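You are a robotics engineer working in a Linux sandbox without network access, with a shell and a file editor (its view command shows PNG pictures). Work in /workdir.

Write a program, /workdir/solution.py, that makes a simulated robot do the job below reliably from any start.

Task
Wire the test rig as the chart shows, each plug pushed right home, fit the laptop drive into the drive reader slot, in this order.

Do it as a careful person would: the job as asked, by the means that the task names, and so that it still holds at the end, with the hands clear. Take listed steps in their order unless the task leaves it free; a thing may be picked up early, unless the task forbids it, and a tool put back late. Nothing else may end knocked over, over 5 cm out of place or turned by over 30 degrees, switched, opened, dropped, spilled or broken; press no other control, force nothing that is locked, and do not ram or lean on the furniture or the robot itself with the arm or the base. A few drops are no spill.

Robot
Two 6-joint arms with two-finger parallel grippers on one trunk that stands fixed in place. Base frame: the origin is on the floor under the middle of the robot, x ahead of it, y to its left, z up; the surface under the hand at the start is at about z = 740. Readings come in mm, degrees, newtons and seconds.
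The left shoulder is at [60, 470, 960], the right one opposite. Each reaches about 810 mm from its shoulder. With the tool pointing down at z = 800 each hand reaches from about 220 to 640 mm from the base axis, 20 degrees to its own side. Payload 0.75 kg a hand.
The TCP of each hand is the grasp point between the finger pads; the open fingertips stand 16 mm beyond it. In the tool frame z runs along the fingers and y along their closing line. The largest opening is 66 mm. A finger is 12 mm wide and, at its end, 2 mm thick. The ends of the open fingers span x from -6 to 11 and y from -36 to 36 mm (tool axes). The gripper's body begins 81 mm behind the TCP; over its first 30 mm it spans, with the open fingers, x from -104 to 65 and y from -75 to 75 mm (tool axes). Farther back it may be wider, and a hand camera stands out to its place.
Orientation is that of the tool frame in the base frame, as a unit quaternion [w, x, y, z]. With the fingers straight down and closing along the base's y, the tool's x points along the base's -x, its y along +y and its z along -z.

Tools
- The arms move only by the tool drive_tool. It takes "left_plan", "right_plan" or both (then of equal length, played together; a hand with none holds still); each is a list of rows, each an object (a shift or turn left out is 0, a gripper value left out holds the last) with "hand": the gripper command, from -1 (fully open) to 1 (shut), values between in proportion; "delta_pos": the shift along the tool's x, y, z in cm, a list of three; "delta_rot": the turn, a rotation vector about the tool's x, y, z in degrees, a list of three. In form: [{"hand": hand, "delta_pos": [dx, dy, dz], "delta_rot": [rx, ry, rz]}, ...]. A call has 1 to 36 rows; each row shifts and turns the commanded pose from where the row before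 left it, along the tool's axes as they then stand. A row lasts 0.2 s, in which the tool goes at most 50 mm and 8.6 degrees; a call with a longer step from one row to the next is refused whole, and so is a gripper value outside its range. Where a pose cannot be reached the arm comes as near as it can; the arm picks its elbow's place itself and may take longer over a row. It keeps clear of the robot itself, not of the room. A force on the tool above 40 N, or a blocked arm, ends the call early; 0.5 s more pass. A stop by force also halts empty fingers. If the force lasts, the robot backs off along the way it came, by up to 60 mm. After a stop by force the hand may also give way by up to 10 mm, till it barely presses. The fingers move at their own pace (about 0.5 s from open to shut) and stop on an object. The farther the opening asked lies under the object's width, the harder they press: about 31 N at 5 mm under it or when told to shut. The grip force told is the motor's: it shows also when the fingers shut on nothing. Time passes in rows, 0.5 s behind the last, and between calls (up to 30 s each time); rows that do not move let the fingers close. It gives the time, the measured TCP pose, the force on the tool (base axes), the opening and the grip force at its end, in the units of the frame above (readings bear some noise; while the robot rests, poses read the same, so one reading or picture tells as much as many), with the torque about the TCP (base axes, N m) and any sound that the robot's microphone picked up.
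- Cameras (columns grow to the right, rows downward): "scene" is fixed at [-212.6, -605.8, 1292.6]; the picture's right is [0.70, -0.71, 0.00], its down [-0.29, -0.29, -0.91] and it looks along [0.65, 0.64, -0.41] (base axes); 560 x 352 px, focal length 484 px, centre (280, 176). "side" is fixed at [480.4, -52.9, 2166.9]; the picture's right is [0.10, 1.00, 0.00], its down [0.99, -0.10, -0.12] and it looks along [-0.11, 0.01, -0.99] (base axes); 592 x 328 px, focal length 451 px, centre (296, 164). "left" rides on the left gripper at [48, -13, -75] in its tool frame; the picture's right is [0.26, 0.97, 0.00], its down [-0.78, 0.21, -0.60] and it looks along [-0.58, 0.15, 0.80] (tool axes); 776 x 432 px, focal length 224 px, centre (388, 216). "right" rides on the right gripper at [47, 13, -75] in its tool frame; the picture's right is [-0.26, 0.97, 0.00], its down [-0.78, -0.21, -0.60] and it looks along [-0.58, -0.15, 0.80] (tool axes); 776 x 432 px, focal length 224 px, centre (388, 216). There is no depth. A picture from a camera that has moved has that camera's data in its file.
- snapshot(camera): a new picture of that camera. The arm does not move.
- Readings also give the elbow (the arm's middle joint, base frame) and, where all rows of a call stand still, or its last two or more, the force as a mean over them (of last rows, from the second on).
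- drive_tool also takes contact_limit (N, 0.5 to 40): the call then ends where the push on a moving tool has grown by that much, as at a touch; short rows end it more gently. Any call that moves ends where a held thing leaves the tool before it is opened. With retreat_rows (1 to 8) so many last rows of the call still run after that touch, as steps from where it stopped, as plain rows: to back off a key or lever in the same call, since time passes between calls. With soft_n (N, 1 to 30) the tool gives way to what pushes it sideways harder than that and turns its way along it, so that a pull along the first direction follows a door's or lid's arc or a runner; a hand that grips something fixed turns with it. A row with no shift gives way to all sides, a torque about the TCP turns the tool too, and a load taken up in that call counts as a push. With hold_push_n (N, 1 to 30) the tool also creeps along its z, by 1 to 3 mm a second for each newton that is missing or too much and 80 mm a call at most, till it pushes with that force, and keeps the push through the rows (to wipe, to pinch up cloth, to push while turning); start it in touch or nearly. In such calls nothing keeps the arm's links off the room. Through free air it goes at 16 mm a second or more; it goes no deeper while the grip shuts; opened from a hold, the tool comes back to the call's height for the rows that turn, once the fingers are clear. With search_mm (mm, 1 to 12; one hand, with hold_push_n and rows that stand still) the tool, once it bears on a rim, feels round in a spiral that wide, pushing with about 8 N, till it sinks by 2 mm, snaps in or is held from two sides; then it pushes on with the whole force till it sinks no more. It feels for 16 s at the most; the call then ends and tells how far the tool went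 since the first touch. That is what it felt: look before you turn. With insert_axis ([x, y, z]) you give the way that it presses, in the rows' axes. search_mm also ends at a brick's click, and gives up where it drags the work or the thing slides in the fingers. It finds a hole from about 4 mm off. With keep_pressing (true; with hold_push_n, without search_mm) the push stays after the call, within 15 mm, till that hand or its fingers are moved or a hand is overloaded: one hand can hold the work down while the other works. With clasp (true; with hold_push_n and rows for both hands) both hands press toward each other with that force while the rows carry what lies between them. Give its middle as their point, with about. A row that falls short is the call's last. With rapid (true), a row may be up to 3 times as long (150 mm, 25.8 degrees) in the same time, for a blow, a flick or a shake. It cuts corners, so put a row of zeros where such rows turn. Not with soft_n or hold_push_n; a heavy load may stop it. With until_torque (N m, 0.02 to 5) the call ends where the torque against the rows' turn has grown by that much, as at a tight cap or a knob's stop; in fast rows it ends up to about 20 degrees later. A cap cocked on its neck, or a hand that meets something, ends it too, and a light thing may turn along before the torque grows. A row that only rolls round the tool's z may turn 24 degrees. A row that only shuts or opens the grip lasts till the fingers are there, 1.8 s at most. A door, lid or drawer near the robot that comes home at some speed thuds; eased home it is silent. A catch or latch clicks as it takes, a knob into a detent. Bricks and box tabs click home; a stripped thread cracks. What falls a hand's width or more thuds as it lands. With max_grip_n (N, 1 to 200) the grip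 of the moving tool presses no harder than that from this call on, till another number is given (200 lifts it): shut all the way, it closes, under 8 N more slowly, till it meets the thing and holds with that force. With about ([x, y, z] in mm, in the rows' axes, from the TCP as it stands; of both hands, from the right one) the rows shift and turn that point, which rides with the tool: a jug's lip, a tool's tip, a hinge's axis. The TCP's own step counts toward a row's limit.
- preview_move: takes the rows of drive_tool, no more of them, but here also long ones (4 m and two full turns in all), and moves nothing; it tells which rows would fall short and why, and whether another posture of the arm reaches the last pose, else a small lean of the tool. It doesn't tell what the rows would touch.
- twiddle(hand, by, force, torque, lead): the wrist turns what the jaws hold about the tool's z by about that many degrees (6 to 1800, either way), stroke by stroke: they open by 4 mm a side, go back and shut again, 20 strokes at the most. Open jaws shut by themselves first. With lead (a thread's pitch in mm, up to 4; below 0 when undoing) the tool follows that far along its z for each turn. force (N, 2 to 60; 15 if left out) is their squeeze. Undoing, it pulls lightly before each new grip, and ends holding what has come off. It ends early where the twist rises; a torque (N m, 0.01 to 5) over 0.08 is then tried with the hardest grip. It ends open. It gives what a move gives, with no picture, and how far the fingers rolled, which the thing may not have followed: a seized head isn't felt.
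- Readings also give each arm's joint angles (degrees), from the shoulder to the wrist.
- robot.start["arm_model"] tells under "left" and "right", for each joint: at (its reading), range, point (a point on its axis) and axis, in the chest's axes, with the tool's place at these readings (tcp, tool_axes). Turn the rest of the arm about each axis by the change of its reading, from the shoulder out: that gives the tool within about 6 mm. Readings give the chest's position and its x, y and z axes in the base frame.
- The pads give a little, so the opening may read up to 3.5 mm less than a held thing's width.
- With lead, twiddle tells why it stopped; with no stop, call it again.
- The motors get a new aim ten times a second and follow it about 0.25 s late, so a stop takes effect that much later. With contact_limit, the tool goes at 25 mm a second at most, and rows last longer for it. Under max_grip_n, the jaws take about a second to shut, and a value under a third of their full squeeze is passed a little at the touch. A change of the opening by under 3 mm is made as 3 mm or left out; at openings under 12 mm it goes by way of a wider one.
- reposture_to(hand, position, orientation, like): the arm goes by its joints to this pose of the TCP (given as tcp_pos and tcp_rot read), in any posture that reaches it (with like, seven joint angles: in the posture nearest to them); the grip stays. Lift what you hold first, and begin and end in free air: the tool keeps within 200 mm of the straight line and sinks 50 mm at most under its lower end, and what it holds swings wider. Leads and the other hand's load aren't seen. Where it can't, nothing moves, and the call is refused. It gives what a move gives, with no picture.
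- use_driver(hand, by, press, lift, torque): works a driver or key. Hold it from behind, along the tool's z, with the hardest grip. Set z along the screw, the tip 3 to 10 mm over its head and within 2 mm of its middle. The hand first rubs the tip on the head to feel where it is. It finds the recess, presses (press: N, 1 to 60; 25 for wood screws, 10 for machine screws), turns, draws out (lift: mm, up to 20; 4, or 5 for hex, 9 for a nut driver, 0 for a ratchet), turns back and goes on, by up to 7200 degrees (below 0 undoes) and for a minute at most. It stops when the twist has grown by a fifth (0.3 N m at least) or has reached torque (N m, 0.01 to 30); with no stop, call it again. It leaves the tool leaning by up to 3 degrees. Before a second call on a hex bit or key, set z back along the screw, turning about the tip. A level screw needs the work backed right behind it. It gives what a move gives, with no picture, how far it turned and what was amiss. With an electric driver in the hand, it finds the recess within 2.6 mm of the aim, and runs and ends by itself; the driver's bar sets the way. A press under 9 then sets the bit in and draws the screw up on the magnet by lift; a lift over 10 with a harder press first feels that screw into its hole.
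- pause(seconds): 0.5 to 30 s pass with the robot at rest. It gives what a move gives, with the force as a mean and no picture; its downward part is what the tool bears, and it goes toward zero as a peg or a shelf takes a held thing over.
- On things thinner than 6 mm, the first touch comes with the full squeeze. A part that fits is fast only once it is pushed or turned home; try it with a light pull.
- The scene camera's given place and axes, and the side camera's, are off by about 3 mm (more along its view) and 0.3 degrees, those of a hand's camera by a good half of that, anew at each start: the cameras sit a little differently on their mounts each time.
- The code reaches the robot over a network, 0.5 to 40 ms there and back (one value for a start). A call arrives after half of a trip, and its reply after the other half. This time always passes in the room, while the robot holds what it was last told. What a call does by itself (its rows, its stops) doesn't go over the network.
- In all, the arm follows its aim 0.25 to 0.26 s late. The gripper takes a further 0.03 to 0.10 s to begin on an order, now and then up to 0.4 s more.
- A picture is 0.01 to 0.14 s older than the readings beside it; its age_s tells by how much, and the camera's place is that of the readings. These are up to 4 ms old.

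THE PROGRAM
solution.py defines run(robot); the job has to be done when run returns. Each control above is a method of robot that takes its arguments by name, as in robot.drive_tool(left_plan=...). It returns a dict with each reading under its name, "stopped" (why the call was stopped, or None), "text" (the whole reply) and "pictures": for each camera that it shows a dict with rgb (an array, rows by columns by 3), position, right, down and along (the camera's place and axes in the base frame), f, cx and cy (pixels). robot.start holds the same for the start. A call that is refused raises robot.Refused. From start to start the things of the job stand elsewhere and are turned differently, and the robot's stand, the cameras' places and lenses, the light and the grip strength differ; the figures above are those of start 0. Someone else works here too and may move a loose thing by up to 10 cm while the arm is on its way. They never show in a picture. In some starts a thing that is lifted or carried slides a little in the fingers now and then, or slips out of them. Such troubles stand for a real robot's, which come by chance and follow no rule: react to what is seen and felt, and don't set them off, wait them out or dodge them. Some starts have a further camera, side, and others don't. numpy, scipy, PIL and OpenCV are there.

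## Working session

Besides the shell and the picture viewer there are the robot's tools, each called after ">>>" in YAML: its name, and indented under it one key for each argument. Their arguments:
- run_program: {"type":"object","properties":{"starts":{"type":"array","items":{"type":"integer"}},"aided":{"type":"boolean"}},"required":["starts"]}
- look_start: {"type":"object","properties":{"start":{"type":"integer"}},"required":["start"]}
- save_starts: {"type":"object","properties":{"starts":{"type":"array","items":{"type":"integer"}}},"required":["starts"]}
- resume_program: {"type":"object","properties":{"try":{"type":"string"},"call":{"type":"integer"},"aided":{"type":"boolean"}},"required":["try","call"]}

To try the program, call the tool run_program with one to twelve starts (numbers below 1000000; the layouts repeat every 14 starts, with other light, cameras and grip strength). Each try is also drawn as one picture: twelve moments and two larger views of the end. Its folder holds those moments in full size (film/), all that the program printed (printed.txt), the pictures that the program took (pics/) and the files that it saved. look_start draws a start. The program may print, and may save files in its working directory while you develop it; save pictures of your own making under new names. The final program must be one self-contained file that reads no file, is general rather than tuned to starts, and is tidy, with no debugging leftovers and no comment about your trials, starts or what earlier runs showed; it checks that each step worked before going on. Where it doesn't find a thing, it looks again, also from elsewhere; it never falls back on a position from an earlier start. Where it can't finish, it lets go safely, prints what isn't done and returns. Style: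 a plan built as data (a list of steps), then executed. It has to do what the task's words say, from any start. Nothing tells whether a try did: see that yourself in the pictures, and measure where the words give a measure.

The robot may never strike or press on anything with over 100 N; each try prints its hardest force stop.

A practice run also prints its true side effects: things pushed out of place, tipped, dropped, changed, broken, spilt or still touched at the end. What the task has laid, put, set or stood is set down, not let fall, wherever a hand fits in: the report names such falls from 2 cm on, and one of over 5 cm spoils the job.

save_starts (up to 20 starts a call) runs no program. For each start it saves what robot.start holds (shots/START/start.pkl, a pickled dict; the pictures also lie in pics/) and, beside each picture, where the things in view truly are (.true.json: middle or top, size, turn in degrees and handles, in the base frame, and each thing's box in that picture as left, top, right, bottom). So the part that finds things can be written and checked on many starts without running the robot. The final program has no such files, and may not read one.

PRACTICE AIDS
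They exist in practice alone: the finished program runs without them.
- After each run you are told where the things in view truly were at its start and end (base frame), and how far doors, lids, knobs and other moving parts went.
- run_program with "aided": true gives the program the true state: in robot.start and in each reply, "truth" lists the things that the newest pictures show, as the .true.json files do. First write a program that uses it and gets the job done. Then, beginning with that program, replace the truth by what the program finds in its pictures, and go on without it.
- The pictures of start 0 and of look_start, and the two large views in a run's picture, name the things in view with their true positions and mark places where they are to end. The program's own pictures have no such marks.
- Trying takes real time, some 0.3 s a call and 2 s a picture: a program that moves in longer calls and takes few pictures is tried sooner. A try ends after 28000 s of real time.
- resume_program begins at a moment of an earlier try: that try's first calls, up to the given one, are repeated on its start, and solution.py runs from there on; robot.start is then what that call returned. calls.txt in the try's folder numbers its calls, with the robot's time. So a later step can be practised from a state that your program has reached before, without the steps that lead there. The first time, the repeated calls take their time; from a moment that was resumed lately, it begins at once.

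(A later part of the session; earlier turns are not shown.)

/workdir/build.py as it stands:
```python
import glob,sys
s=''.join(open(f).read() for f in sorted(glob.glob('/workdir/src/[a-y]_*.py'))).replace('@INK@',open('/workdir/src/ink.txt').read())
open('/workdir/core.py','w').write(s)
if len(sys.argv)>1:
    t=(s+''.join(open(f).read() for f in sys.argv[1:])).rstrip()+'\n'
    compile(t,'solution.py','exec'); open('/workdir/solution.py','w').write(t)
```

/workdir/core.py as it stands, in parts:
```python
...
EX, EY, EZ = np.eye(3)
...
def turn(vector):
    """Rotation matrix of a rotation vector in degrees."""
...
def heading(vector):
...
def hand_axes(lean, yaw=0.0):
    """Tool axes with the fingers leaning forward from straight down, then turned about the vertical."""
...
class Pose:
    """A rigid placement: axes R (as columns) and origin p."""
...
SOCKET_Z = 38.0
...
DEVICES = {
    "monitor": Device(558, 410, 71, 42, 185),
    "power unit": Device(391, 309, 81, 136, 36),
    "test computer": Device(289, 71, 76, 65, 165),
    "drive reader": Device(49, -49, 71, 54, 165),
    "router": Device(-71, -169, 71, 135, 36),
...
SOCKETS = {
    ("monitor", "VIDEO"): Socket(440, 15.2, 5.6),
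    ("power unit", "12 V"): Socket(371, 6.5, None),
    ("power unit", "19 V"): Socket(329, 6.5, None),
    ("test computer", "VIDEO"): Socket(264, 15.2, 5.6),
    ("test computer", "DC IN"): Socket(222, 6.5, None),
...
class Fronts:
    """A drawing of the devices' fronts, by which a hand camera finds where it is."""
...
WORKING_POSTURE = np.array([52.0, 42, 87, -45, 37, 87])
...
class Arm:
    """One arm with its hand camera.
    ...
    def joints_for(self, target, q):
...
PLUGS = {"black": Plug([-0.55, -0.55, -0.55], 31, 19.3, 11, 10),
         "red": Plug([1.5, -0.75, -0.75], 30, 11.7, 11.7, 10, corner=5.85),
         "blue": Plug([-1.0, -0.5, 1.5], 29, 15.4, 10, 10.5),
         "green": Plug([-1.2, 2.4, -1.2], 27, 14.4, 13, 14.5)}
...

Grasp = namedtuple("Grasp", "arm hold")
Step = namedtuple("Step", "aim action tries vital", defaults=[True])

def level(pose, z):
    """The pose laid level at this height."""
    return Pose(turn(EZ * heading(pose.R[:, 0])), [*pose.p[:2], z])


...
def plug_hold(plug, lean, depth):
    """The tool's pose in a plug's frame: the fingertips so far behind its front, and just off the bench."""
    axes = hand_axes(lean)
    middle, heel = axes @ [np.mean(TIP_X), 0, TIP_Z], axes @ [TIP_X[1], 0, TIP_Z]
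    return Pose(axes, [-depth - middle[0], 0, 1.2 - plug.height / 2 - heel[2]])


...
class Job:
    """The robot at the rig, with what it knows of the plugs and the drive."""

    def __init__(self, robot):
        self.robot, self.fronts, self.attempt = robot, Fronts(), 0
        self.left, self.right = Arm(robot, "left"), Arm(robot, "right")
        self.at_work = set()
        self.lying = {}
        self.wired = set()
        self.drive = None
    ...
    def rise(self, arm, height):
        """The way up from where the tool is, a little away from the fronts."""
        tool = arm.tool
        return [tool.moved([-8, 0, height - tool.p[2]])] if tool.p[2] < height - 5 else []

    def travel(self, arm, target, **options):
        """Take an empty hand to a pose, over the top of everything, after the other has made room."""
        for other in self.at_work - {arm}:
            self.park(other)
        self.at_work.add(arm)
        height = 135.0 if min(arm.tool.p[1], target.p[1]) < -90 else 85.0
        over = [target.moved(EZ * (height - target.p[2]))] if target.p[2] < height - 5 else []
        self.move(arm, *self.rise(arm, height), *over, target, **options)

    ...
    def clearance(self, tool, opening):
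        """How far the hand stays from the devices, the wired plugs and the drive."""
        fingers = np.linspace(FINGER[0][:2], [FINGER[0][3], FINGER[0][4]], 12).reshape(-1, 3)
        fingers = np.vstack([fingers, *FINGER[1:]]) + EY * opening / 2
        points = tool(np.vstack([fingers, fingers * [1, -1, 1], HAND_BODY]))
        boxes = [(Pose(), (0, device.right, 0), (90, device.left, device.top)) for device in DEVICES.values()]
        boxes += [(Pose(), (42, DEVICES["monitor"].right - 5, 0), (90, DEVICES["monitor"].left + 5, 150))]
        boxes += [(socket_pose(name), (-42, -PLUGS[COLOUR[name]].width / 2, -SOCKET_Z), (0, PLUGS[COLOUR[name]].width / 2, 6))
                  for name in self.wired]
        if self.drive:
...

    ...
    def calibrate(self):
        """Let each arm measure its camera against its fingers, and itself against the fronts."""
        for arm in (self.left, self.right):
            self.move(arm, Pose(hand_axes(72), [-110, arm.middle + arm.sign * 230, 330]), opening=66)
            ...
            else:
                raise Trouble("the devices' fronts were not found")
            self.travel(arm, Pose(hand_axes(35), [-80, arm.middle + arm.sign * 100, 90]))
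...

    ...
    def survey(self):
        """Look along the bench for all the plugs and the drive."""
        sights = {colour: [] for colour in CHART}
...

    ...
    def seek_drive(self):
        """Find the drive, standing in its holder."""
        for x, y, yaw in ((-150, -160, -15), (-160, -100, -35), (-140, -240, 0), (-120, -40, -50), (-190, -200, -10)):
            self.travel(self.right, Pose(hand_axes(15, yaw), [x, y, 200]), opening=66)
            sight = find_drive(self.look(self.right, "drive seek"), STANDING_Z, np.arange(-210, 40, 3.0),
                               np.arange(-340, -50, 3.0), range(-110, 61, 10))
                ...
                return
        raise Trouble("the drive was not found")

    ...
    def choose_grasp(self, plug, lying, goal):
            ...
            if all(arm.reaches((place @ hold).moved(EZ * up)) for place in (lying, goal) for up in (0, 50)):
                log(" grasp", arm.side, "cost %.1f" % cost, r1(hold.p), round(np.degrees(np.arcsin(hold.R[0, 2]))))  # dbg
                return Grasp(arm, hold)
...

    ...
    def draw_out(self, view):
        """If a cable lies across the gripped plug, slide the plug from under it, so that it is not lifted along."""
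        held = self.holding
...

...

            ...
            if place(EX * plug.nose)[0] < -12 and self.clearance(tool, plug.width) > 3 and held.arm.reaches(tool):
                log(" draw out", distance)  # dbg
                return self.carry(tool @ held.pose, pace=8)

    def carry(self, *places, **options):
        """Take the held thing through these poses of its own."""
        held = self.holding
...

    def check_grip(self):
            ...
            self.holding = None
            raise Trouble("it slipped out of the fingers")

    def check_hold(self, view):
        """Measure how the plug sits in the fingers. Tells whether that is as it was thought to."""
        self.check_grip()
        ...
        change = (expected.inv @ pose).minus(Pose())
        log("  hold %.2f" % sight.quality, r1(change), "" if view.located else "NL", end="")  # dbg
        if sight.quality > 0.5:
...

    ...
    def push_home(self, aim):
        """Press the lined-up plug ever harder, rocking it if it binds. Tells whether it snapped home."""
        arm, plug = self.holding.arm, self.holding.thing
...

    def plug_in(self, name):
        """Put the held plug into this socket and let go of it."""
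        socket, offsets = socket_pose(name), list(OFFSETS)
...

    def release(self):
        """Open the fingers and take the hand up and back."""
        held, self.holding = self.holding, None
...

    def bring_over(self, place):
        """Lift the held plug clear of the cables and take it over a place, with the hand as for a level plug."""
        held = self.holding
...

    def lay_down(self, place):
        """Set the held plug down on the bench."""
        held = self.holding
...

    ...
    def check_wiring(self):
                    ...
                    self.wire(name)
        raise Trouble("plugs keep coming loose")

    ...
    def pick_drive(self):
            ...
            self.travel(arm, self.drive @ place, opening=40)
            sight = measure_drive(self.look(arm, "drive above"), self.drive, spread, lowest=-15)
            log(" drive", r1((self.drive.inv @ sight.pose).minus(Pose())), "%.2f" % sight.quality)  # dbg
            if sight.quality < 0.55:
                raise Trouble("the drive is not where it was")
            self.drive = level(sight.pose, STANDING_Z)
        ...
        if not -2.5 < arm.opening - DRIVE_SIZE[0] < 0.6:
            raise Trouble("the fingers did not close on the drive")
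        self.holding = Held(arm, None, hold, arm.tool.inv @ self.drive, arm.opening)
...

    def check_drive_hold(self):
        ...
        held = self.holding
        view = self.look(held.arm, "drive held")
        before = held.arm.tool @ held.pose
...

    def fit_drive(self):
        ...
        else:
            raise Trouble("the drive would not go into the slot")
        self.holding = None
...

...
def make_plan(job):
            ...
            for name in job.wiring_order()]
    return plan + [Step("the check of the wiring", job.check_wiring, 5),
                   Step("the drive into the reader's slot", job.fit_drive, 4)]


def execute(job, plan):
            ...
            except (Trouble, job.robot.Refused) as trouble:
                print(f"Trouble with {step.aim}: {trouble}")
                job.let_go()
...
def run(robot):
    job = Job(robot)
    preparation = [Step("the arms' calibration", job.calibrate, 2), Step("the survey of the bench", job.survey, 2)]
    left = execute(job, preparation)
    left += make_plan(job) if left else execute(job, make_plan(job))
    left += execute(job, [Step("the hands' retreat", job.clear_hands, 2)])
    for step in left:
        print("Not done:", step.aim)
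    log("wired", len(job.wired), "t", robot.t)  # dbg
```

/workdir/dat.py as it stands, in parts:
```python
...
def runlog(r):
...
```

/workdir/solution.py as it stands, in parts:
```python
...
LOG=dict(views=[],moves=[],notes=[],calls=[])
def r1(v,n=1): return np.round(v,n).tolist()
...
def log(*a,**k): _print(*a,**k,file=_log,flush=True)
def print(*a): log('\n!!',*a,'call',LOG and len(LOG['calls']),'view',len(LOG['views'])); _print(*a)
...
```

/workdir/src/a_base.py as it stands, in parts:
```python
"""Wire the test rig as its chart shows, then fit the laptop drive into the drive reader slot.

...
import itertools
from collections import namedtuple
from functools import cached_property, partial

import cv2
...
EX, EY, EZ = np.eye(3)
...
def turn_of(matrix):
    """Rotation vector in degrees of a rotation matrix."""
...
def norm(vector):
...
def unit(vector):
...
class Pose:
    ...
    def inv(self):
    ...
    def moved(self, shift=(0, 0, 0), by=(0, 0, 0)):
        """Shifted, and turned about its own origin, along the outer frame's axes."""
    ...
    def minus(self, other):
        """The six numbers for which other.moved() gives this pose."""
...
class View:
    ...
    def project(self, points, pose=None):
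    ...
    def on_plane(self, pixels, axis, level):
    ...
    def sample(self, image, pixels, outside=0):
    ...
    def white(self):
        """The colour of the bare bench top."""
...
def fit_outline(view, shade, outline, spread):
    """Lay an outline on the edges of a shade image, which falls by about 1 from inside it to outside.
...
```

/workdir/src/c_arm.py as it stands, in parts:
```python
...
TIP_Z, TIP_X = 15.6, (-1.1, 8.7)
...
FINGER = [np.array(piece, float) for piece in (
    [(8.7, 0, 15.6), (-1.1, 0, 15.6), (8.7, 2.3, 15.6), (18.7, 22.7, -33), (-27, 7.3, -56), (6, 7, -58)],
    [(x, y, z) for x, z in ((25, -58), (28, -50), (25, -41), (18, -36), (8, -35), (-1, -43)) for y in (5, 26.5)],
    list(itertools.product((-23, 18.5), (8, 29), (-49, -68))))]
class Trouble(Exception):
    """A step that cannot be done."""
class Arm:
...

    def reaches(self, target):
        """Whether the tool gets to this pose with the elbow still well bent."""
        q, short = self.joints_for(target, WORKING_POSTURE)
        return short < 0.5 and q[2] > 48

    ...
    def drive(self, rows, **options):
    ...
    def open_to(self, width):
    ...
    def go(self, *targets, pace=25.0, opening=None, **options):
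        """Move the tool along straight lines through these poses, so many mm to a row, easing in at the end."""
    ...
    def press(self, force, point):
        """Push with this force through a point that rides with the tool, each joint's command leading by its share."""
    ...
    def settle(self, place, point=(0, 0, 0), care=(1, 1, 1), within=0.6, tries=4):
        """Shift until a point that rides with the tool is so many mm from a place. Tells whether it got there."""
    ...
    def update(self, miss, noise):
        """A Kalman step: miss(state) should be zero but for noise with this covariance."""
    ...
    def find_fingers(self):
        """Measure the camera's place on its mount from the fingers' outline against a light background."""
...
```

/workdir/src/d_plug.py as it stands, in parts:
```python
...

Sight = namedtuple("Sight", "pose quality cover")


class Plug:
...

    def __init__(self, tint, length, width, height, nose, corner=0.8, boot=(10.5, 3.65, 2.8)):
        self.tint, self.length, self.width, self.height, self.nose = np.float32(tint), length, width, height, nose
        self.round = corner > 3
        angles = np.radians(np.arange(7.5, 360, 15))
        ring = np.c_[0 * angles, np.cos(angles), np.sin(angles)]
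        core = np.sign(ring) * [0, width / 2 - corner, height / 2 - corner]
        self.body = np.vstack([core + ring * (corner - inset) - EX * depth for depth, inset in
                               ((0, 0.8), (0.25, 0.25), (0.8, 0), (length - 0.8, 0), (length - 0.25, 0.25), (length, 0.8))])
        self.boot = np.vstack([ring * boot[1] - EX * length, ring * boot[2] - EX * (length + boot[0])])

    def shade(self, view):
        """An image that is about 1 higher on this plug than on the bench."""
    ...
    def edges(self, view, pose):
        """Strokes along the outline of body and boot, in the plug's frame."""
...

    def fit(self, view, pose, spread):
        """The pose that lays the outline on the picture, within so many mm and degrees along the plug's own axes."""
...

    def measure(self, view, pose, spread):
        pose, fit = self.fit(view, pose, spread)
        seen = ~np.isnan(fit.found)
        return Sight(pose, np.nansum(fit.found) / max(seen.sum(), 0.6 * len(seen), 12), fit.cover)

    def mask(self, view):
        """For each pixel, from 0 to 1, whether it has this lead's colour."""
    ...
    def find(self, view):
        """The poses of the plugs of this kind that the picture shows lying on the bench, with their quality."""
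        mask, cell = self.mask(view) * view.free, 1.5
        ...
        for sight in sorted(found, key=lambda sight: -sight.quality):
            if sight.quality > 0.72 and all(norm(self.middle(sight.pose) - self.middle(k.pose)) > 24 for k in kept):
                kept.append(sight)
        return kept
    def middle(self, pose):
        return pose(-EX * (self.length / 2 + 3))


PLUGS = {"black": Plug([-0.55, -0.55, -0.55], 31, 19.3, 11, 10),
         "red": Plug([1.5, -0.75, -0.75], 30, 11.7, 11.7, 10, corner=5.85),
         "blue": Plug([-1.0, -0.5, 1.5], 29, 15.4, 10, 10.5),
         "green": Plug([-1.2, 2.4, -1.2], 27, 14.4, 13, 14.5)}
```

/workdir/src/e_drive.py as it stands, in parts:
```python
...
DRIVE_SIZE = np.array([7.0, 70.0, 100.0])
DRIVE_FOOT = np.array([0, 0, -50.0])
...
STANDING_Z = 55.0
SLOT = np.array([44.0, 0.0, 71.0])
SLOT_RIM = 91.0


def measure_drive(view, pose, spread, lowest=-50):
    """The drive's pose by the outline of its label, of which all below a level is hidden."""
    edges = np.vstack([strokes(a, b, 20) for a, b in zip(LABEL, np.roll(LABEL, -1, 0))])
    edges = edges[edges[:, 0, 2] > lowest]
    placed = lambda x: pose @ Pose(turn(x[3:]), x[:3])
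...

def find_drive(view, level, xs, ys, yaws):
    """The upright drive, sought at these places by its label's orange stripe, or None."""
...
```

```bash
cd /workdir && cat > an25.py <<'E'
from dat import *
class R: pass
for run in ['020_start26']:
    L=runlog(run); r=R(); r.start=L['start']
    for side in ('left','right'):
        a=Arm(r,side); a.state=[d for d in L['views'] if d['side']==side and 'state' in d][-1]['state']; print(side,a.state, a.limits.tolist())
        for yaw in (0,35,-35,70,-70):
          for x in (-20,-90,-150):
            row=[]
            for yb in range(60,-260,-40):
                y=a.middle+a.sign*yb
                t=Pose(turn(EZ*yaw*a.sign),[x,y,6])@plug_hold(PLUGS['red'],25,13)
                q,s=a.joints_for(t,WORKING_POSTURE); row.append('%4d'%q[2] if s<.5 else '   -')
            print(yaw,x,''.join(row))
    a=Arm(r,'left'); a.state=[d for d in L['views'] if d['side']=='left' and 'state' in d][-1]['state']
    for oy in (-195,-245,-295):
        a.state[13]=oy
        for x,y in ((-110,40),(-110,80),(-100,120),(-90,160),(-80,200)):
            yaw=heading([44-x,-y]); row=[]
            for lean in (40,50,60):
                q,s=a.joints_for(Pose(hand_axes(lean,yaw),[x,y,170]),WORKING_POSTURE); row.append(np.round(q).tolist() if s<.5 else None)
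            print(oy,x,y,round(yaw),row)
E
python an25.py
```

```text
left [  -0.      0.03    0.13   -0.18    0.16   -1.93   -1.4     0.4     0.04   -0.26   -0.04   -0.11  497.76 -194.31  739.55    0.08] [[-175.0, 175.0], [-104.0, 70.0], [2.0, 178.0], [-175.0, 175.0], [-105.0, 126.0], [-175.0, 175.0]]
0 -20   73  60  41   -   -   -   -   -
0 -90   86  75  60  40   -   -   -   -
0 -150   94  83  70  54   -   -   -   -
35 -20   47   -   -   -   -   -   -   -
35 -90   65  48   -   -   -   -   -   -
35 -150   75  61  40   -   -   -   -   -
-35 -20   84  74  61  44   -   -   -   -
-35 -90   97  88  77  64  46   -   -   -
-35 -150  106  97  86  74  59   -   -   -
70 -20    -   -   -   -   -   -   -   -
70 -90    -   -   -   -   -   -   -   -
70 -150   53   -   -   -   -   -   -   -
-70 -20   80  71  60  44   -   -   -   -
-70 -90   96  88  78  66  50   -   -   -
-70 -150  107  98  89  78  65  47   -   -
right [  -0.23   -0.39    0.25    0.58   -0.59   -4.12   -2.04    0.8     1.55    0.2     0.      0.04  499.77 -194.96  740.79   -0.03] [[-175.0, 175.0], [-104.0, 70.0], [2.0, 178.0], [-175.0, 175.0], [-105.0, 126.0], [-175.0, 175.0]]
0 -20   72  59  41   -   -   -   -   -
0 -90   86  74  60  40   -   -   -   -
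0 -150   94  83  70  54   -   -   -   -
35 -20   46   -   -   -   -   -   -   -
35 -90   65  48   -   -   -   -   -   -
35 -150   75  61  40   -   -   -   -   -
-35 -20   83  73  61  44   -   -   -   -
-35 -90   97  87  76  63  45   -   -   -
-35 -150  105  96  86  74  59   -   -   -
70 -20    -   -   -   -   -   -   -   -
70 -90    -   -   -   -   -   -   -   -
70 -150   52   -   -   -   -   -   -   -
-70 -20   80  70  59  43   -   -   -   -
-70 -90   96  87  77  65  50   -   -   -
-70 -150  106  98  88  77  64  47   -   -
-195 -110 40 -15 [None, None, None]
-195 -110 80 -27 [[68.0, 51.0, 47.0, -31.0, 54.0, 55.0], [70.0, 47.0, 58.0, -48.0, 44.0, 71.0], [71.0, 46.0, 66.0, -69.0, 39.0, 92.0]]
-195 -100 120 -40 [[63.0, 39.0, 69.0, -24.0, 37.0, 40.0], [64.0, 37.0, 78.0, -47.0, 25.0, 63.0], [65.0, 36.0, 85.0, -88.0, 21.0, 103.0]]
-195 -90 160 -50 [[57.0, 32.0, 81.0, -10.0, 27.0, 16.0], [57.0, 30.0, 90.0, -29.0, 11.0, 36.0], [58.0, 30.0, 97.0, -135.0, 9.0, 141.0]]
-195 -80 200 -58 [[51.0, 28.0, 89.0, 12.0, 24.0, -14.0], [50.0, 26.0, 98.0, 41.0, 9.0, -44.0], [50.0, 26.0, 104.0, -35.0, -12.0, 33.0]]
-245 -110 40 -15 [None, None, None]
-245 -110 80 -27 [None, [71.0, 65.0, 25.0, -39.0, 57.0, 58.0], [73.0, 59.0, 42.0, -58.0, 46.0, 77.0]]
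-245 -100 120 -40 [[65.0, 50.0, 48.0, -22.0, 47.0, 37.0], [66.0, 46.0, 61.0, -39.0, 32.0, 54.0], [67.0, 44.0, 70.0, -70.0, 25.0, 85.0]]
-245 -90 160 -50 [[60.0, 41.0, 66.0, -11.0, 34.0, 19.0], [60.0, 38.0, 76.0, -26.0, 18.0, 34.0], [61.0, 37.0, 84.0, -94.0, 9.0, 101.0]]
-245 -80 200 -58 [[55.0, 35.0, 77.0, 5.0, 29.0, -5.0], [54.0, 32.0, 86.0, 14.0, 12.0, -14.0], [54.0, 32.0, 93.0, -33.0, -6.0, 33.0]]
-295 -110 40 -15 [None, None, None]
-295 -110 80 -27 [None, None, None]
-295 -100 120 -40 [None, [68.0, 60.0, 33.0, -31.0, 45.0, 44.0], [69.0, 55.0, 48.0, -54.0, 31.0, 67.0]]
-295 -90 160 -50 [[62.0, 52.0, 44.0, -11.0, 45.0, 20.0], [63.0, 47.0, 59.0, -23.0, 26.0, 31.0], [63.0, 45.0, 69.0, -59.0, 13.0, 68.0]]
-295 -80 200 -58 [[58.0, 43.0, 61.0, 1.0, 36.0, 1.0], [58.0, 40.0, 72.0, 2.0, 18.0, 0.0], None]
```

```bash
cd /workdir && cp src/f_job.py tmp/f_job_v2.py && python - <<'E'
import re
p='src/d_plug.py'; s=open(p).read()
s=s.replace('''    def __init__(self, tint, length, width, height, nose, corner=0.8, boot=(10.5, 3.65, 2.8)):
        self.tint, self.length, self.width, self.height, self.nose = np.float32(tint), length, width, height, nose
        self.round = corner > 3
''','''    def __init__(self, tint, length, width, height, nose, corner=0.8, seat=-0.5):
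        self.tint, self.length, self.width, self.height = np.float32(tint), length, width, height
        self.nose, self.seat = nose, seat
''')
s=s.replace('''        self.body = np.vstack([core + ring * (corner - inset) - EX * depth for depth, inset in
                               ((0, 0.8), (0.25, 0.25), (0.8, 0), (length - 0.8, 0), (length - 0.25, 0.25), (length, 0.8))])
        self.boot = np.vstack([ring * boot[1] - EX * length, ring * boot[2] - EX * (length + boot[0])])
''','''        sections = (0, 0.8), (0.25, 0.25), (0.8, 0), (length - 0.8, 0), (length - 0.25, 0.25), (length, 0.8)
        self.body = np.vstack([core + ring * (corner - inset) - EX * depth for depth, inset in sections])
        self.boot = np.vstack([ring * BOOT_WIDTH / 2 - EX * length, ring * 2.8 - EX * (length + 10.5)])
''')
s=s.replace('''Sight = namedtuple("Sight", "pose quality cover")
''','''BOOT_WIDTH = 7.3
Sight = namedtuple("Sight", "pose quality")


def best_sight(measure, guesses, enough):
    """Measure from one guess after another, until the fit is good enough. Gives the best sight."""
    best = Sight(None, -1)
    for guess in guesses:
        best = max(best, measure(guess), key=lambda sight: sight.quality)
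        if best.quality > enough:
            break
    return best


def swung(pose, pivot, shift=(0, 0, 0), by=(0, 0, 0)):
    """The pose turned about a point and shifted, all in its own axes."""
    return pose @ Pose(turn(by), np.add(pivot, shift)) @ Pose(p=-np.asarray(pivot, float))
''')
old=s[s.index('    def fit(self, view, pose, spread):'):s.index('    def mask(self, view):')]
s=s.replace(old,'''    def measure(self, view, pose, spread):
        """The pose that lays the outline on the picture, within so many mm and degrees along the plug's own axes."""
        return fit_solid(view, self.shade(view), self.edges(view, pose), pose, spread, 0.6)

''')
s=s.replace('''def swung(''','''def fit_solid(view, shade, edges, pose, spread, least_seen):
    """Fit the pose of a thing by its edges. The quality is the share that is found of those in sight."""
    def placed(x):
        return pose @ Pose(turn(x[3:]), x[:3])

    fit = fit_outline(view, shade, lambda x: view.project(placed(x)(edges)), np.array(spread, float))
    return Sight(placed(fit.x), np.nansum(fit.found) / max(np.isfinite(fit.found).sum(), least_seen * len(edges), 12))


def swung(''')
s=s.replace('corner=5.85)','corner=5.85, seat=1.5)')
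s=s.replace('''        return pose(-EX * (self.length / 2 + 3))
''','''        return pose(-EX * (self.length / 2 + 3))

    def is_home(self, pose, socket):
        x, y, z, _, pitch, yaw = pose.minus(socket)
        return x > self.seat - 2.3 and max(abs(y), abs(z)) < 1.8 and max(abs(pitch), abs(yaw)) < 5
''')
s=s.rstrip()+'''


def other_leads(view, plug):
    """For each pixel, from 0 to 1, whether it shows one of the other leads."""
    return np.float32(np.max([other.mask(view) for other in PLUGS.values() if other is not plug], 0) * view.free)


'''
open(p,'w').write(s)

p='src/e_drive.py'; s=open(p).read()
old=s[s.index('    edges = edges[edges[:, 0, 2] > lowest]'):s.index('def find_drive')]
s=s.replace(old,'''    return fit_solid(view, view.rgb[..., 0] / view.white[0] * 1.3, edges[edges[:, 0, 2] > lowest], pose, spread, 0.5)


''')
s=s.replace('''SLOT = np.array([44.0, 0.0, 71.0])
SLOT_RIM = 91.0
''','''SEATED = Pose(p=[44, 0, 121])
SLOT_DEPTH = 20.0
''')
open(p,'w').write(s.rstrip()+'\n\n\n')

p='src/c_arm.py'; s=open(p).read()
s=s.replace('''    def reaches(self, target):
        """Whether the tool gets to this pose with the elbow still well bent."""
        q, short = self.joints_for(target, WORKING_POSTURE)
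        return short < 0.5 and q[2] > 48''','''    def reaches(self, target, bend=48):
        """Whether the tool gets to this pose with the elbow still bent by so many degrees."""
        q, short = self.joints_for(target, WORKING_POSTURE)
        return short < 0.5 and q[2] > bend''')
open(p,'w').write(s)
E
cat > src/f_job.py <<'E'
# ------------------------------------------------------------------------------------------------ the job

CHART = {"black": [("monitor", "VIDEO"), ("test computer", "VIDEO")],
         "red": [("power unit", "19 V"), ("test computer", "DC IN")],
         "blue": [("test computer", "USB 3"), ("drive reader", "DATA")],
         "green": [("test computer", "LAN"), ("router", "LAN")]}
COLOUR = {name: colour for colour, names in CHART.items() for name in names}
TWIN = {name: twin for names in CHART.values() for name, twin in (names, names[::-1])}
HAND_BODY = np.array([point for xs, ys, zs in (((-15, 20), range(-75, 76, 10), (-81, -100)),
                                               ((35, 65), (-35, 0, 35), (-68, -110)),
                                               ((-104, -70), (-20, 20), (-106,)))
                      for point in itertools.product(xs, ys, zs)], float)
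CARRY_Z = 65.0
DRIVE_HOLD = Pose(hand_axes(0, 90), [0, 0, 40])
OFFSETS = [(0, 0), (0, 0), (0, -1), (1, 0), (-1, 0), (0, 1), (0, 0)]
PUSHES = [(6, 0, 0), (10, 0, 0), (14, 0, 0), (18, 0, 0),
          *((push, *rock) for push in (22, 25) for rock in ((0, 0), (3, 0), (-3, 0), (0, 3), (0, -3))), (30, 0, 0)]

Grasp = namedtuple("Grasp", "arm hold")


@dataclass
class Held:
    """What a hand holds: a plug, or else the drive."""

    arm: Arm
    plug: Plug | None
    hold: Pose  # the tool in the thing's frame, as it was meant to grip
    pose: Pose  # the thing in the tool's frame, as it was last measured
    opening: float

    @property
    def now(self):
        return self.arm.tool @ self.pose


def level(pose, z):
    """The pose laid level at this height."""
    return Pose(turn(EZ * heading(pose.R[:, 0])), [*pose.p[:2], z])


def lattice(xs, ys, zs):
    return np.array(list(itertools.product(xs, ys, zs)), float)


def socket_pose(name):
    return Pose(p=[0, SOCKETS[name].y, SOCKET_Z])


def plug_hold(plug, lean, depth):
    """The tool's pose in a plug's frame: the fingertips so far behind its front, and just off the bench."""
    axes = hand_axes(lean)
    middle, heel = axes @ [np.mean(TIP_X), 0, TIP_Z], axes @ [TIP_X[1], 0, TIP_Z]
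    return Pose(axes, [-depth - middle[0], 0, 1.2 - plug.height / 2 - heel[2]])


def overview(y):
    return Pose(hand_axes(15), [-140, y, 190])


def hazard(name, lying, wired):
    """How badly a loose plug is covered by the leads that hang from these sockets.

    A lead that is wired at both ends counts most: if it is caught and lifted, it pulls its own plugs out.
    """
    x, y, _ = PLUGS[COLOUR[name]].middle(lying)
    if TWIN[name] in wired:
        y = np.clip(y, SOCKETS[TWIN[name]].y - 160, SOCKETS[TWIN[name]].y + 160)
    total = 0.0
    for other in wired:
        closed = TWIN[other] in wired
        beneath = np.exp(-((y - SOCKETS[other].y) / 30) ** 2) * np.interp(x, [-140, -75, -50], [0.7, 1, 5])
        total += beneath * (1 + 3 * closed) + 4 * (closed and SOCKETS[other].y < y < SOCKETS[TWIN[other]].y)
    return total


class Job:
    """The robot at the rig, with what it knows of the plugs and the drive."""

    def __init__(self, robot):
        self.robot, self.fronts = robot, Fronts()
        self.left, self.right = Arm(robot, "left"), Arm(robot, "right")
        self.at_work = set()
        self.loose = {colour: [] for colour in CHART}
        self.wired = set()
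        self.attempts = Counter()
        self.drive = None
        self.fitted = False
        self.holding = None

    # ------------------------------------------------------------------------------------------ getting about

    def move(self, arm, *targets, **options):
        arm.go(*targets, **options)
        if arm.stopped:
            raise Trouble(arm.stopped)

    def look(self, arm, tag=""):
        arm.robot.tag = tag  # dbg
        return arm.look(self.fronts)

    def rise(self, arm, height):
        """The way up from where the tool is, a little away from the fronts."""
        tool = arm.tool
        return [tool.moved([-8, 0, height - tool.p[2]])] if tool.p[2] < height - 5 else []

    def travel(self, arm, target, **options):
        """Take an empty hand to a pose, over the top of everything, after the other has made room."""
        for other in self.at_work - {arm}:
            self.park(other)
        self.at_work.add(arm)
        height = 135.0 if min(arm.tool.p[1], target.p[1]) < -90 else 85.0
        over = [target.moved(EZ * (height - target.p[2]))] if target.p[2] < height - 5 else []
        self.move(arm, *self.rise(arm, height), *over, target, **options)

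    def park(self, arm):
        self.move(arm, *self.rise(arm, 140), Pose(hand_axes(35), [-130, arm.middle + arm.sign * 330, 230]))
        self.at_work.discard(arm)

    def nearest_arm(self, y):
        return self.left if y > self.left.middle else self.right

    def clearance(self, tool, opening):
        """How far the hand stays from the devices, the wired plugs and the drive."""
        fingers = np.linspace(FINGER[0][:2], FINGER[0][3:5], 12).reshape(-1, 3)
        fingers = np.vstack([fingers, *FINGER[1:]]) + EY * opening / 2
        points = tool(np.vstack([fingers, fingers * [1, -1, 1], HAND_BODY]))
        boxes = [(Pose(), (0, device.right, 0), (90, device.left, device.top)) for device in DEVICES.values()]
        boxes.append((Pose(), (42, DEVICES["monitor"].right - 5, 0), (90, DEVICES["monitor"].left + 5, 150)))
        for name in self.wired:
            half = PLUGS[COLOUR[name]].width / 2
            boxes.append((socket_pose(name), (-42, -half, -SOCKET_Z), (0, half, 6)))
        if self.drive:
            boxes.append((self.drive, -DRIVE_SIZE / 2 - 8, DRIVE_SIZE / 2 + 5))
            boxes.append((self.drive, (-27, -48, -55), (27, 48, -26)))
        return min(np.maximum(low - frame.inv(points), frame.inv(points) - high).max(1).min()
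                   for frame, low, high in boxes)

    def carry(self, *places, **options):
        """Take the held thing through these poses of its own."""
        held = self.holding
        held.arm.go(*(place @ held.pose.inv for place in places), **options)
        self.check_grip()
        if held.arm.stopped:
            raise Trouble(held.arm.stopped)

    def check_grip(self):
        if self.holding.arm.opening < self.holding.opening - 2:
            self.holding = None
            raise Trouble("it slipped out of the fingers")

    def release(self):
        """Open the fingers and take the hand up and back."""
        held, self.holding = self.holding, None
        held.arm.open_to(held.opening + (12 if held.plug else 24))
        ways = ([-8, 0, 25], [-20, 0, 55]) if held.plug else ([0, 0, 45], [-20, 0, 65])
        self.move(held.arm, *(held.arm.tool.moved(way) for way in ways))

    # ------------------------------------------------------------------------------------------------ looking

    def calibrate(self):
        """Let each arm measure its camera against its fingers, and itself against the fronts."""
        for arm in (self.left, self.right):
            self.move(arm, Pose(hand_axes(72), [-110, arm.middle + arm.sign * 230, 330]), opening=66)
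        for arm in (self.right, self.left):
            for lean in (64, 80, 56):
                if arm.find_fingers():
                    break
                self.move(arm, Pose(hand_axes(lean), arm.tool.p))
            for lean, y, z in ((50, 230, 130), (40, 160, 150), (50, 290, 150), (45, 200, 110)):
                self.travel(arm, Pose(hand_axes(lean), [-80, arm.middle + arm.sign * y, z]))
                if self.look(arm, "cal").located:
                    break
            else:
                raise Trouble("the devices' fronts were not found")
            self.travel(arm, Pose(hand_axes(35), [-80, arm.middle + arm.sign * 100, 90]))
            self.look(arm, "cal")

    def look_down(self, y, arm):
        """Look at the bench around this y and note the loose plugs there. Gives their poses."""
        arm = arm if arm.reaches(overview(y)) else self.nearest_arm(y)
        self.travel(arm, overview(y), opening=66)
        view, seen = self.look(arm, "down"), []
        for colour, plug in PLUGS.items():
            sockets = [SOCKETS[name].y for name in CHART[colour]]
            low, high = max(y - 160, min(sockets) - 200), min(y + 160, max(sockets) + 260)
            wired = [view.project(plug.middle(socket_pose(name))) for name in self.wired.intersection(CHART[colour])]
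            if len(wired) < 2 and low < high:
                fresh = [level(pose, plug.height / 2) for pose in plug.find(view) if low < pose.p[1] < high
                         and all(norm(view.project(plug.middle(pose)) - pixel) > 14 for pixel in wired)]
                stale = [old for old in self.loose[colour] if all(norm(old.p - new.p) > 25 for new in fresh)]
                self.loose[colour] = (fresh + sorted(stale, key=lambda old: -abs(old.p[1] - y)))[:2 - len(wired)]
                seen += fresh
        return seen

    def survey(self):
        """Look along the bench for all the plugs and the drive."""
        for y in (500, 400, 290, 170, 50, -70):
            self.look_down(y, self.nearest_arm(y))
        log("survey", {COLOUR[n] + str(SOCKETS[n].y): r1(p.p[:2], 0) + [round(heading(p.R[:, 0]))] for n, p in self.pairing().items()})  # dbg
        self.seek_drive()

    def pairing(self):
        """For each open socket, where its plug lies; for one that has not been seen, where to look first."""
        pairs = {}
        for colour, names in CHART.items():
            names = [name for name in names if name not in self.wired]
            poses = self.loose[colour] + [socket_pose(name).moved([-100, 0, 0]) for name in names]
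            pairs.update(zip(names, sorted(poses[:len(names)], key=lambda pose: -pose.p[1])))
        return pairs

    def next_plug(self):
        """The socket and plug to go on with, so that the fewest plugs have to be fetched from under a lead."""
        pairs = self.pairing()

        @cache
        def cost(name, wired):
            after = wired | {name}
            return hazard(name, pairs[name], wired) + min((cost(n, after) for n in pairs if n not in after), default=0)

        name = min(pairs, key=lambda name: cost(name, frozenset(self.wired)) + 0.4 * self.attempts[name]
                   + 0.05 * (self.nearest_arm(SOCKETS[name].y) not in self.at_work))
        self.cost = hazard(name, pairs[name], self.wired), cost(name, frozenset(self.wired))  # dbg
        return name, pairs[name]

    def seek_plug(self):
        """Look where the next plug should lie, then ever farther aside. Gives its socket and its pose."""
        for aside in (0, 20, -60, 70, -140, 140, -230, 230):
            name, lying = self.next_plug()
            seen = self.look_down(np.clip(lying.p[1] + aside, -150, 560), self.nearest_arm(SOCKETS[name].y))
            name, lying = self.next_plug()
            if lying in seen:
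                return name, lying
        self.attempts[name] += 3
        raise Trouble(f"a {COLOUR[name]} plug was not found")

    # ------------------------------------------------------------------------------------------ taking a plug

    def choose_grasp(self, name, lying, goal):
        """The arm and hold that reach the plug and its goal with the most room, or None."""
        plug, options = PLUGS[COLOUR[name]], []
        usual = (13, 18, 10, 22)[self.attempts[name] % 4]
        for arm, lean, depth in itertools.product((self.left, self.right), (25, 15, 35, 6), (13, 18, 10, 22)):
            hold = plug_hold(plug, lean, depth)
            room = min(self.clearance(place @ hold, plug.width + 9) for place in (lying, goal))
            cost = abs(lean - 24) / 10 + (depth != usual) + 1.5 * max(3 - room, 0)
            options.append((cost - arm.sign * (goal.p[1] - arm.middle) / 1000, Grasp(arm, hold)))
        for bend, (cost, (arm, hold)) in itertools.product((48, 36), sorted(options, key=lambda option: option[0])):
            if all(arm.reaches((place @ hold).moved(EZ * up), least)
                   for place, least in ((lying, bend), (goal, 48)) for up in (0, 50)):
                log(" grasp", arm.side, "cost %.1f" % cost, r1(hold.p), round(np.degrees(np.arcsin(hold.R[0, 2]))), bend)  # dbg
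                return Grasp(arm, hold)
        return None

    def close_on(self, arm, target, width):
        """Lower the open fingers to a pose and shut them. Tells whether they hold something of this width."""
        self.move(arm, target.moved(EZ * 3), pace=5)
        if arm.tool.p[2] > target.p[2] + 8:
            log(" landed", r1(arm.tool.minus(target)))  # dbg
            return False
        arm.settle(target.p, care=(0.4, 0.6, 1), within=0.7, tries=3)
        log(" down", r1(arm.tool.minus(target)), end="")  # dbg
        if arm.tool.p[2] > target.p[2] + 4.5:
            return False
        arm.open_to(0)
        log(" grip", arm.opening, end="")  # dbg
        return -2.2 < arm.opening - width < 0.6

    def pick_plug(self, name, lying, arm, hold):
        """Grip a plug. The fingers come down shut and then spread, to push cables aside. Gives the last picture."""
        plug = PLUGS[COLOUR[name]]
        self.travel(arm, (lying @ hold).moved([-5, 0, 50]), opening=plug.width + 25)
        above = self.look(arm, COLOUR[name] + " above")
        sight = max((plug.measure(above, lying, (3, 3, up, 3, 4 * up, 4)) for up in (0.5, 2.0)),
                    key=lambda sight: round(sight.quality, 1))
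        log(" above", r1((lying.inv @ sight.pose).minus(Pose())), "%.2f" % sight.quality)  # dbg
        if sight.quality < 0.6:
            raise Trouble(f"a {COLOUR[name]} plug is not where it was")
        arm.open_to(0)
        self.move(arm, (level(sight.pose, sight.pose.p[2]) @ hold).moved(EZ * (plug.height + 2.5)), pace=10)
        arm.open_to(plug.width + 13)
        sight = plug.measure(self.look(arm, COLOUR[name] + " near"), sight.pose, (2, 2, 0.5, 3, 2, 4))
        log(" near", r1((lying.inv @ sight.pose).minus(Pose())), "%.2f" % sight.quality)  # dbg
        if sight.quality < 0.5:
            raise Trouble(f"a {COLOUR[name]} plug has moved")
        flat = level(sight.pose, lying.p[2])
        if not self.close_on(arm, flat @ hold, plug.width):
            if flat.p[2] < SOCKET_Z:
                self.drag_clear(arm, plug, sight.pose)
            raise Trouble(f"something lay in the way beside a {COLOUR[name]} plug")
        self.loose[COLOUR[name]] = [pose for pose in self.loose[COLOUR[name]] if pose is not lying]
        along, _, up = (hold @ arm.tool.inv @ sight.pose).p
        self.holding = Held(arm, plug, hold, hold.inv @ Pose(p=[along, 0, up]), arm.opening)
        view = self.look(arm, COLOUR[name] + " gripped")
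        self.check_hold(view)
        log()  # dbg
        return view

    def drag_clear(self, arm, plug, lying):
        """Take a crowded plug wherever there is room beside it, and drag it to the barest spot nearby."""
        arm.open_to(plug.width + 13)
        self.move(arm, arm.tool.moved([-3, 0, 45]), opening=plug.width + 25)
        view = self.look(arm, "crowded")
        others, lying = other_leads(view, plug), level(plug.measure(view, lying, (4, 4, 1, 3, 3, 6)).pose, plug.height / 2)

        def clutter(pose, depth, width, alongs, acrosses):
            """How much of other leads lies on both sides of the plug, or infinity if the hand does not fit there."""
            tool, acrosses = pose @ plug_hold(plug, 20, depth), np.array(acrosses) + width / 2
            points = pose(lattice(np.array(alongs) - depth, np.r_[acrosses, -acrosses], [2]))
            fits = self.clearance(tool, width + 5) > 1 and pose(EX * plug.nose)[0] < -5 and arm.reaches(tool, 36)
            return view.sample(others, view.project(points)).mean() if fits else np.inf

        grips = [(depth, plug.width) for depth in (4, 12, 22, -1)] + [(plug.length + 6, BOOT_WIDTH)]
        depth, width = min(grips, key=lambda grip: clutter(lying, *grip, range(-7, 8), range(1, 7)))
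        places = [lying.moved(turn(EZ * way) @ EX * 28) for way in range(0, 360, 30)]
        place = min(places, key=lambda pose: clutter(pose, depth, width, range(depth - 40, depth + 10, 2), range(-7, 14, 2)))
        hold = plug_hold(plug, 20, depth)
        log("\n drag", depth, r1(place.p - lying.p))  # dbg
        self.move(arm, (lying @ hold).moved(EZ * (plug.height + 3)), opening=width + 5, pace=10)
        arm.settle((lying @ hold).p + EZ * (plug.height + 3), care=(0.5, 1, 0.3))
        self.close_on(arm, lying @ hold, width)
        arm.open_to(0)
        self.move(arm, arm.tool.moved(place.p - lying.p + EZ), pace=8)

    def draw_out(self, view):
        """If a cable lies across the gripped plug, slide the plug from under it, so that it is not lifted along."""
        held = self.holding
        plug, others = held.plug, other_leads(view, held.plug)

        def crossed(xs, ups):
            points = held.now(lattice(xs, (-3, 0, 3), ups) + EZ * plug.height / 2)
            return (view.sample(others, view.project(points)) > 0.5).sum() > 3

        if crossed(np.arange(-35, 12) - plug.length, [-3]):
            distances = (40, 30, 20, 10)
        elif crossed(np.arange(-8, plug.nose, 2), range(0, 25, 3)):
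            distances = (-30, -20)
        else:
            return
        for distance in distances:
            shift = level(held.now, 0).R @ [distance, 0, 3]
            tool = held.arm.tool.moved(shift)
            if (held.now(EX * plug.nose) + shift)[0] < -12 and self.clearance(tool, plug.width) > 3 and held.arm.reaches(tool):
                log(" draw out", distance)  # dbg
                return self.carry(held.now.moved(shift), pace=8)

    def check_hold(self, view):
        """Measure how the plug sits in the fingers. Tells whether that is as it was thought to."""
        self.check_grip()
        held, expected = self.holding, self.holding.now
        pads = held.pose.inv(EZ * 10)
        guesses = (swung(expected, pads, EX * along, EY * pitch)
                   for along, pitch in ((0, 0), (0, -18), (0, 18), (-6, 0), (6, 0), (0, -36), (0, 36)))
        sight = best_sight(lambda guess: held.plug.measure(view, guess, (3, 0.4, 2, 0.7, 8, 0.7)), guesses, 0.62)
        pose = sight.pose.moved(0.6 * unit(sight.pose.p - view.pose.p))
        change = pose.minus(expected)
        log("  hold %.2f" % sight.quality, r1((expected.inv @ pose).minus(Pose())), "" if view.located else "NL", end="")  # dbg
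        if sight.quality > 0.5:
            held.pose = held.arm.tool.inv @ pose
        if not (sight.quality > 0.5 and norm(change[:3]) < 1.5 and norm(change[3:]) < 3): log(" SLID", end="")  # dbg
        return sight.quality > 0.5 and norm(change[:3]) < 1.5 and norm(change[3:]) < 3

    def bring_over(self, place):
        """Lift the held plug clear of the cables and take it over a place, with the hand as for a level plug."""
        held = self.holding
        self.carry(held.now.moved([-8, 0, CARRY_Z - held.now.p[2]]), level(place, CARRY_Z) @ held.hold @ held.pose)

    def lay_down(self, place):
        """Set the held plug down on the bench."""
        held, plug = self.holding, self.holding.plug
        self.bring_over(place)
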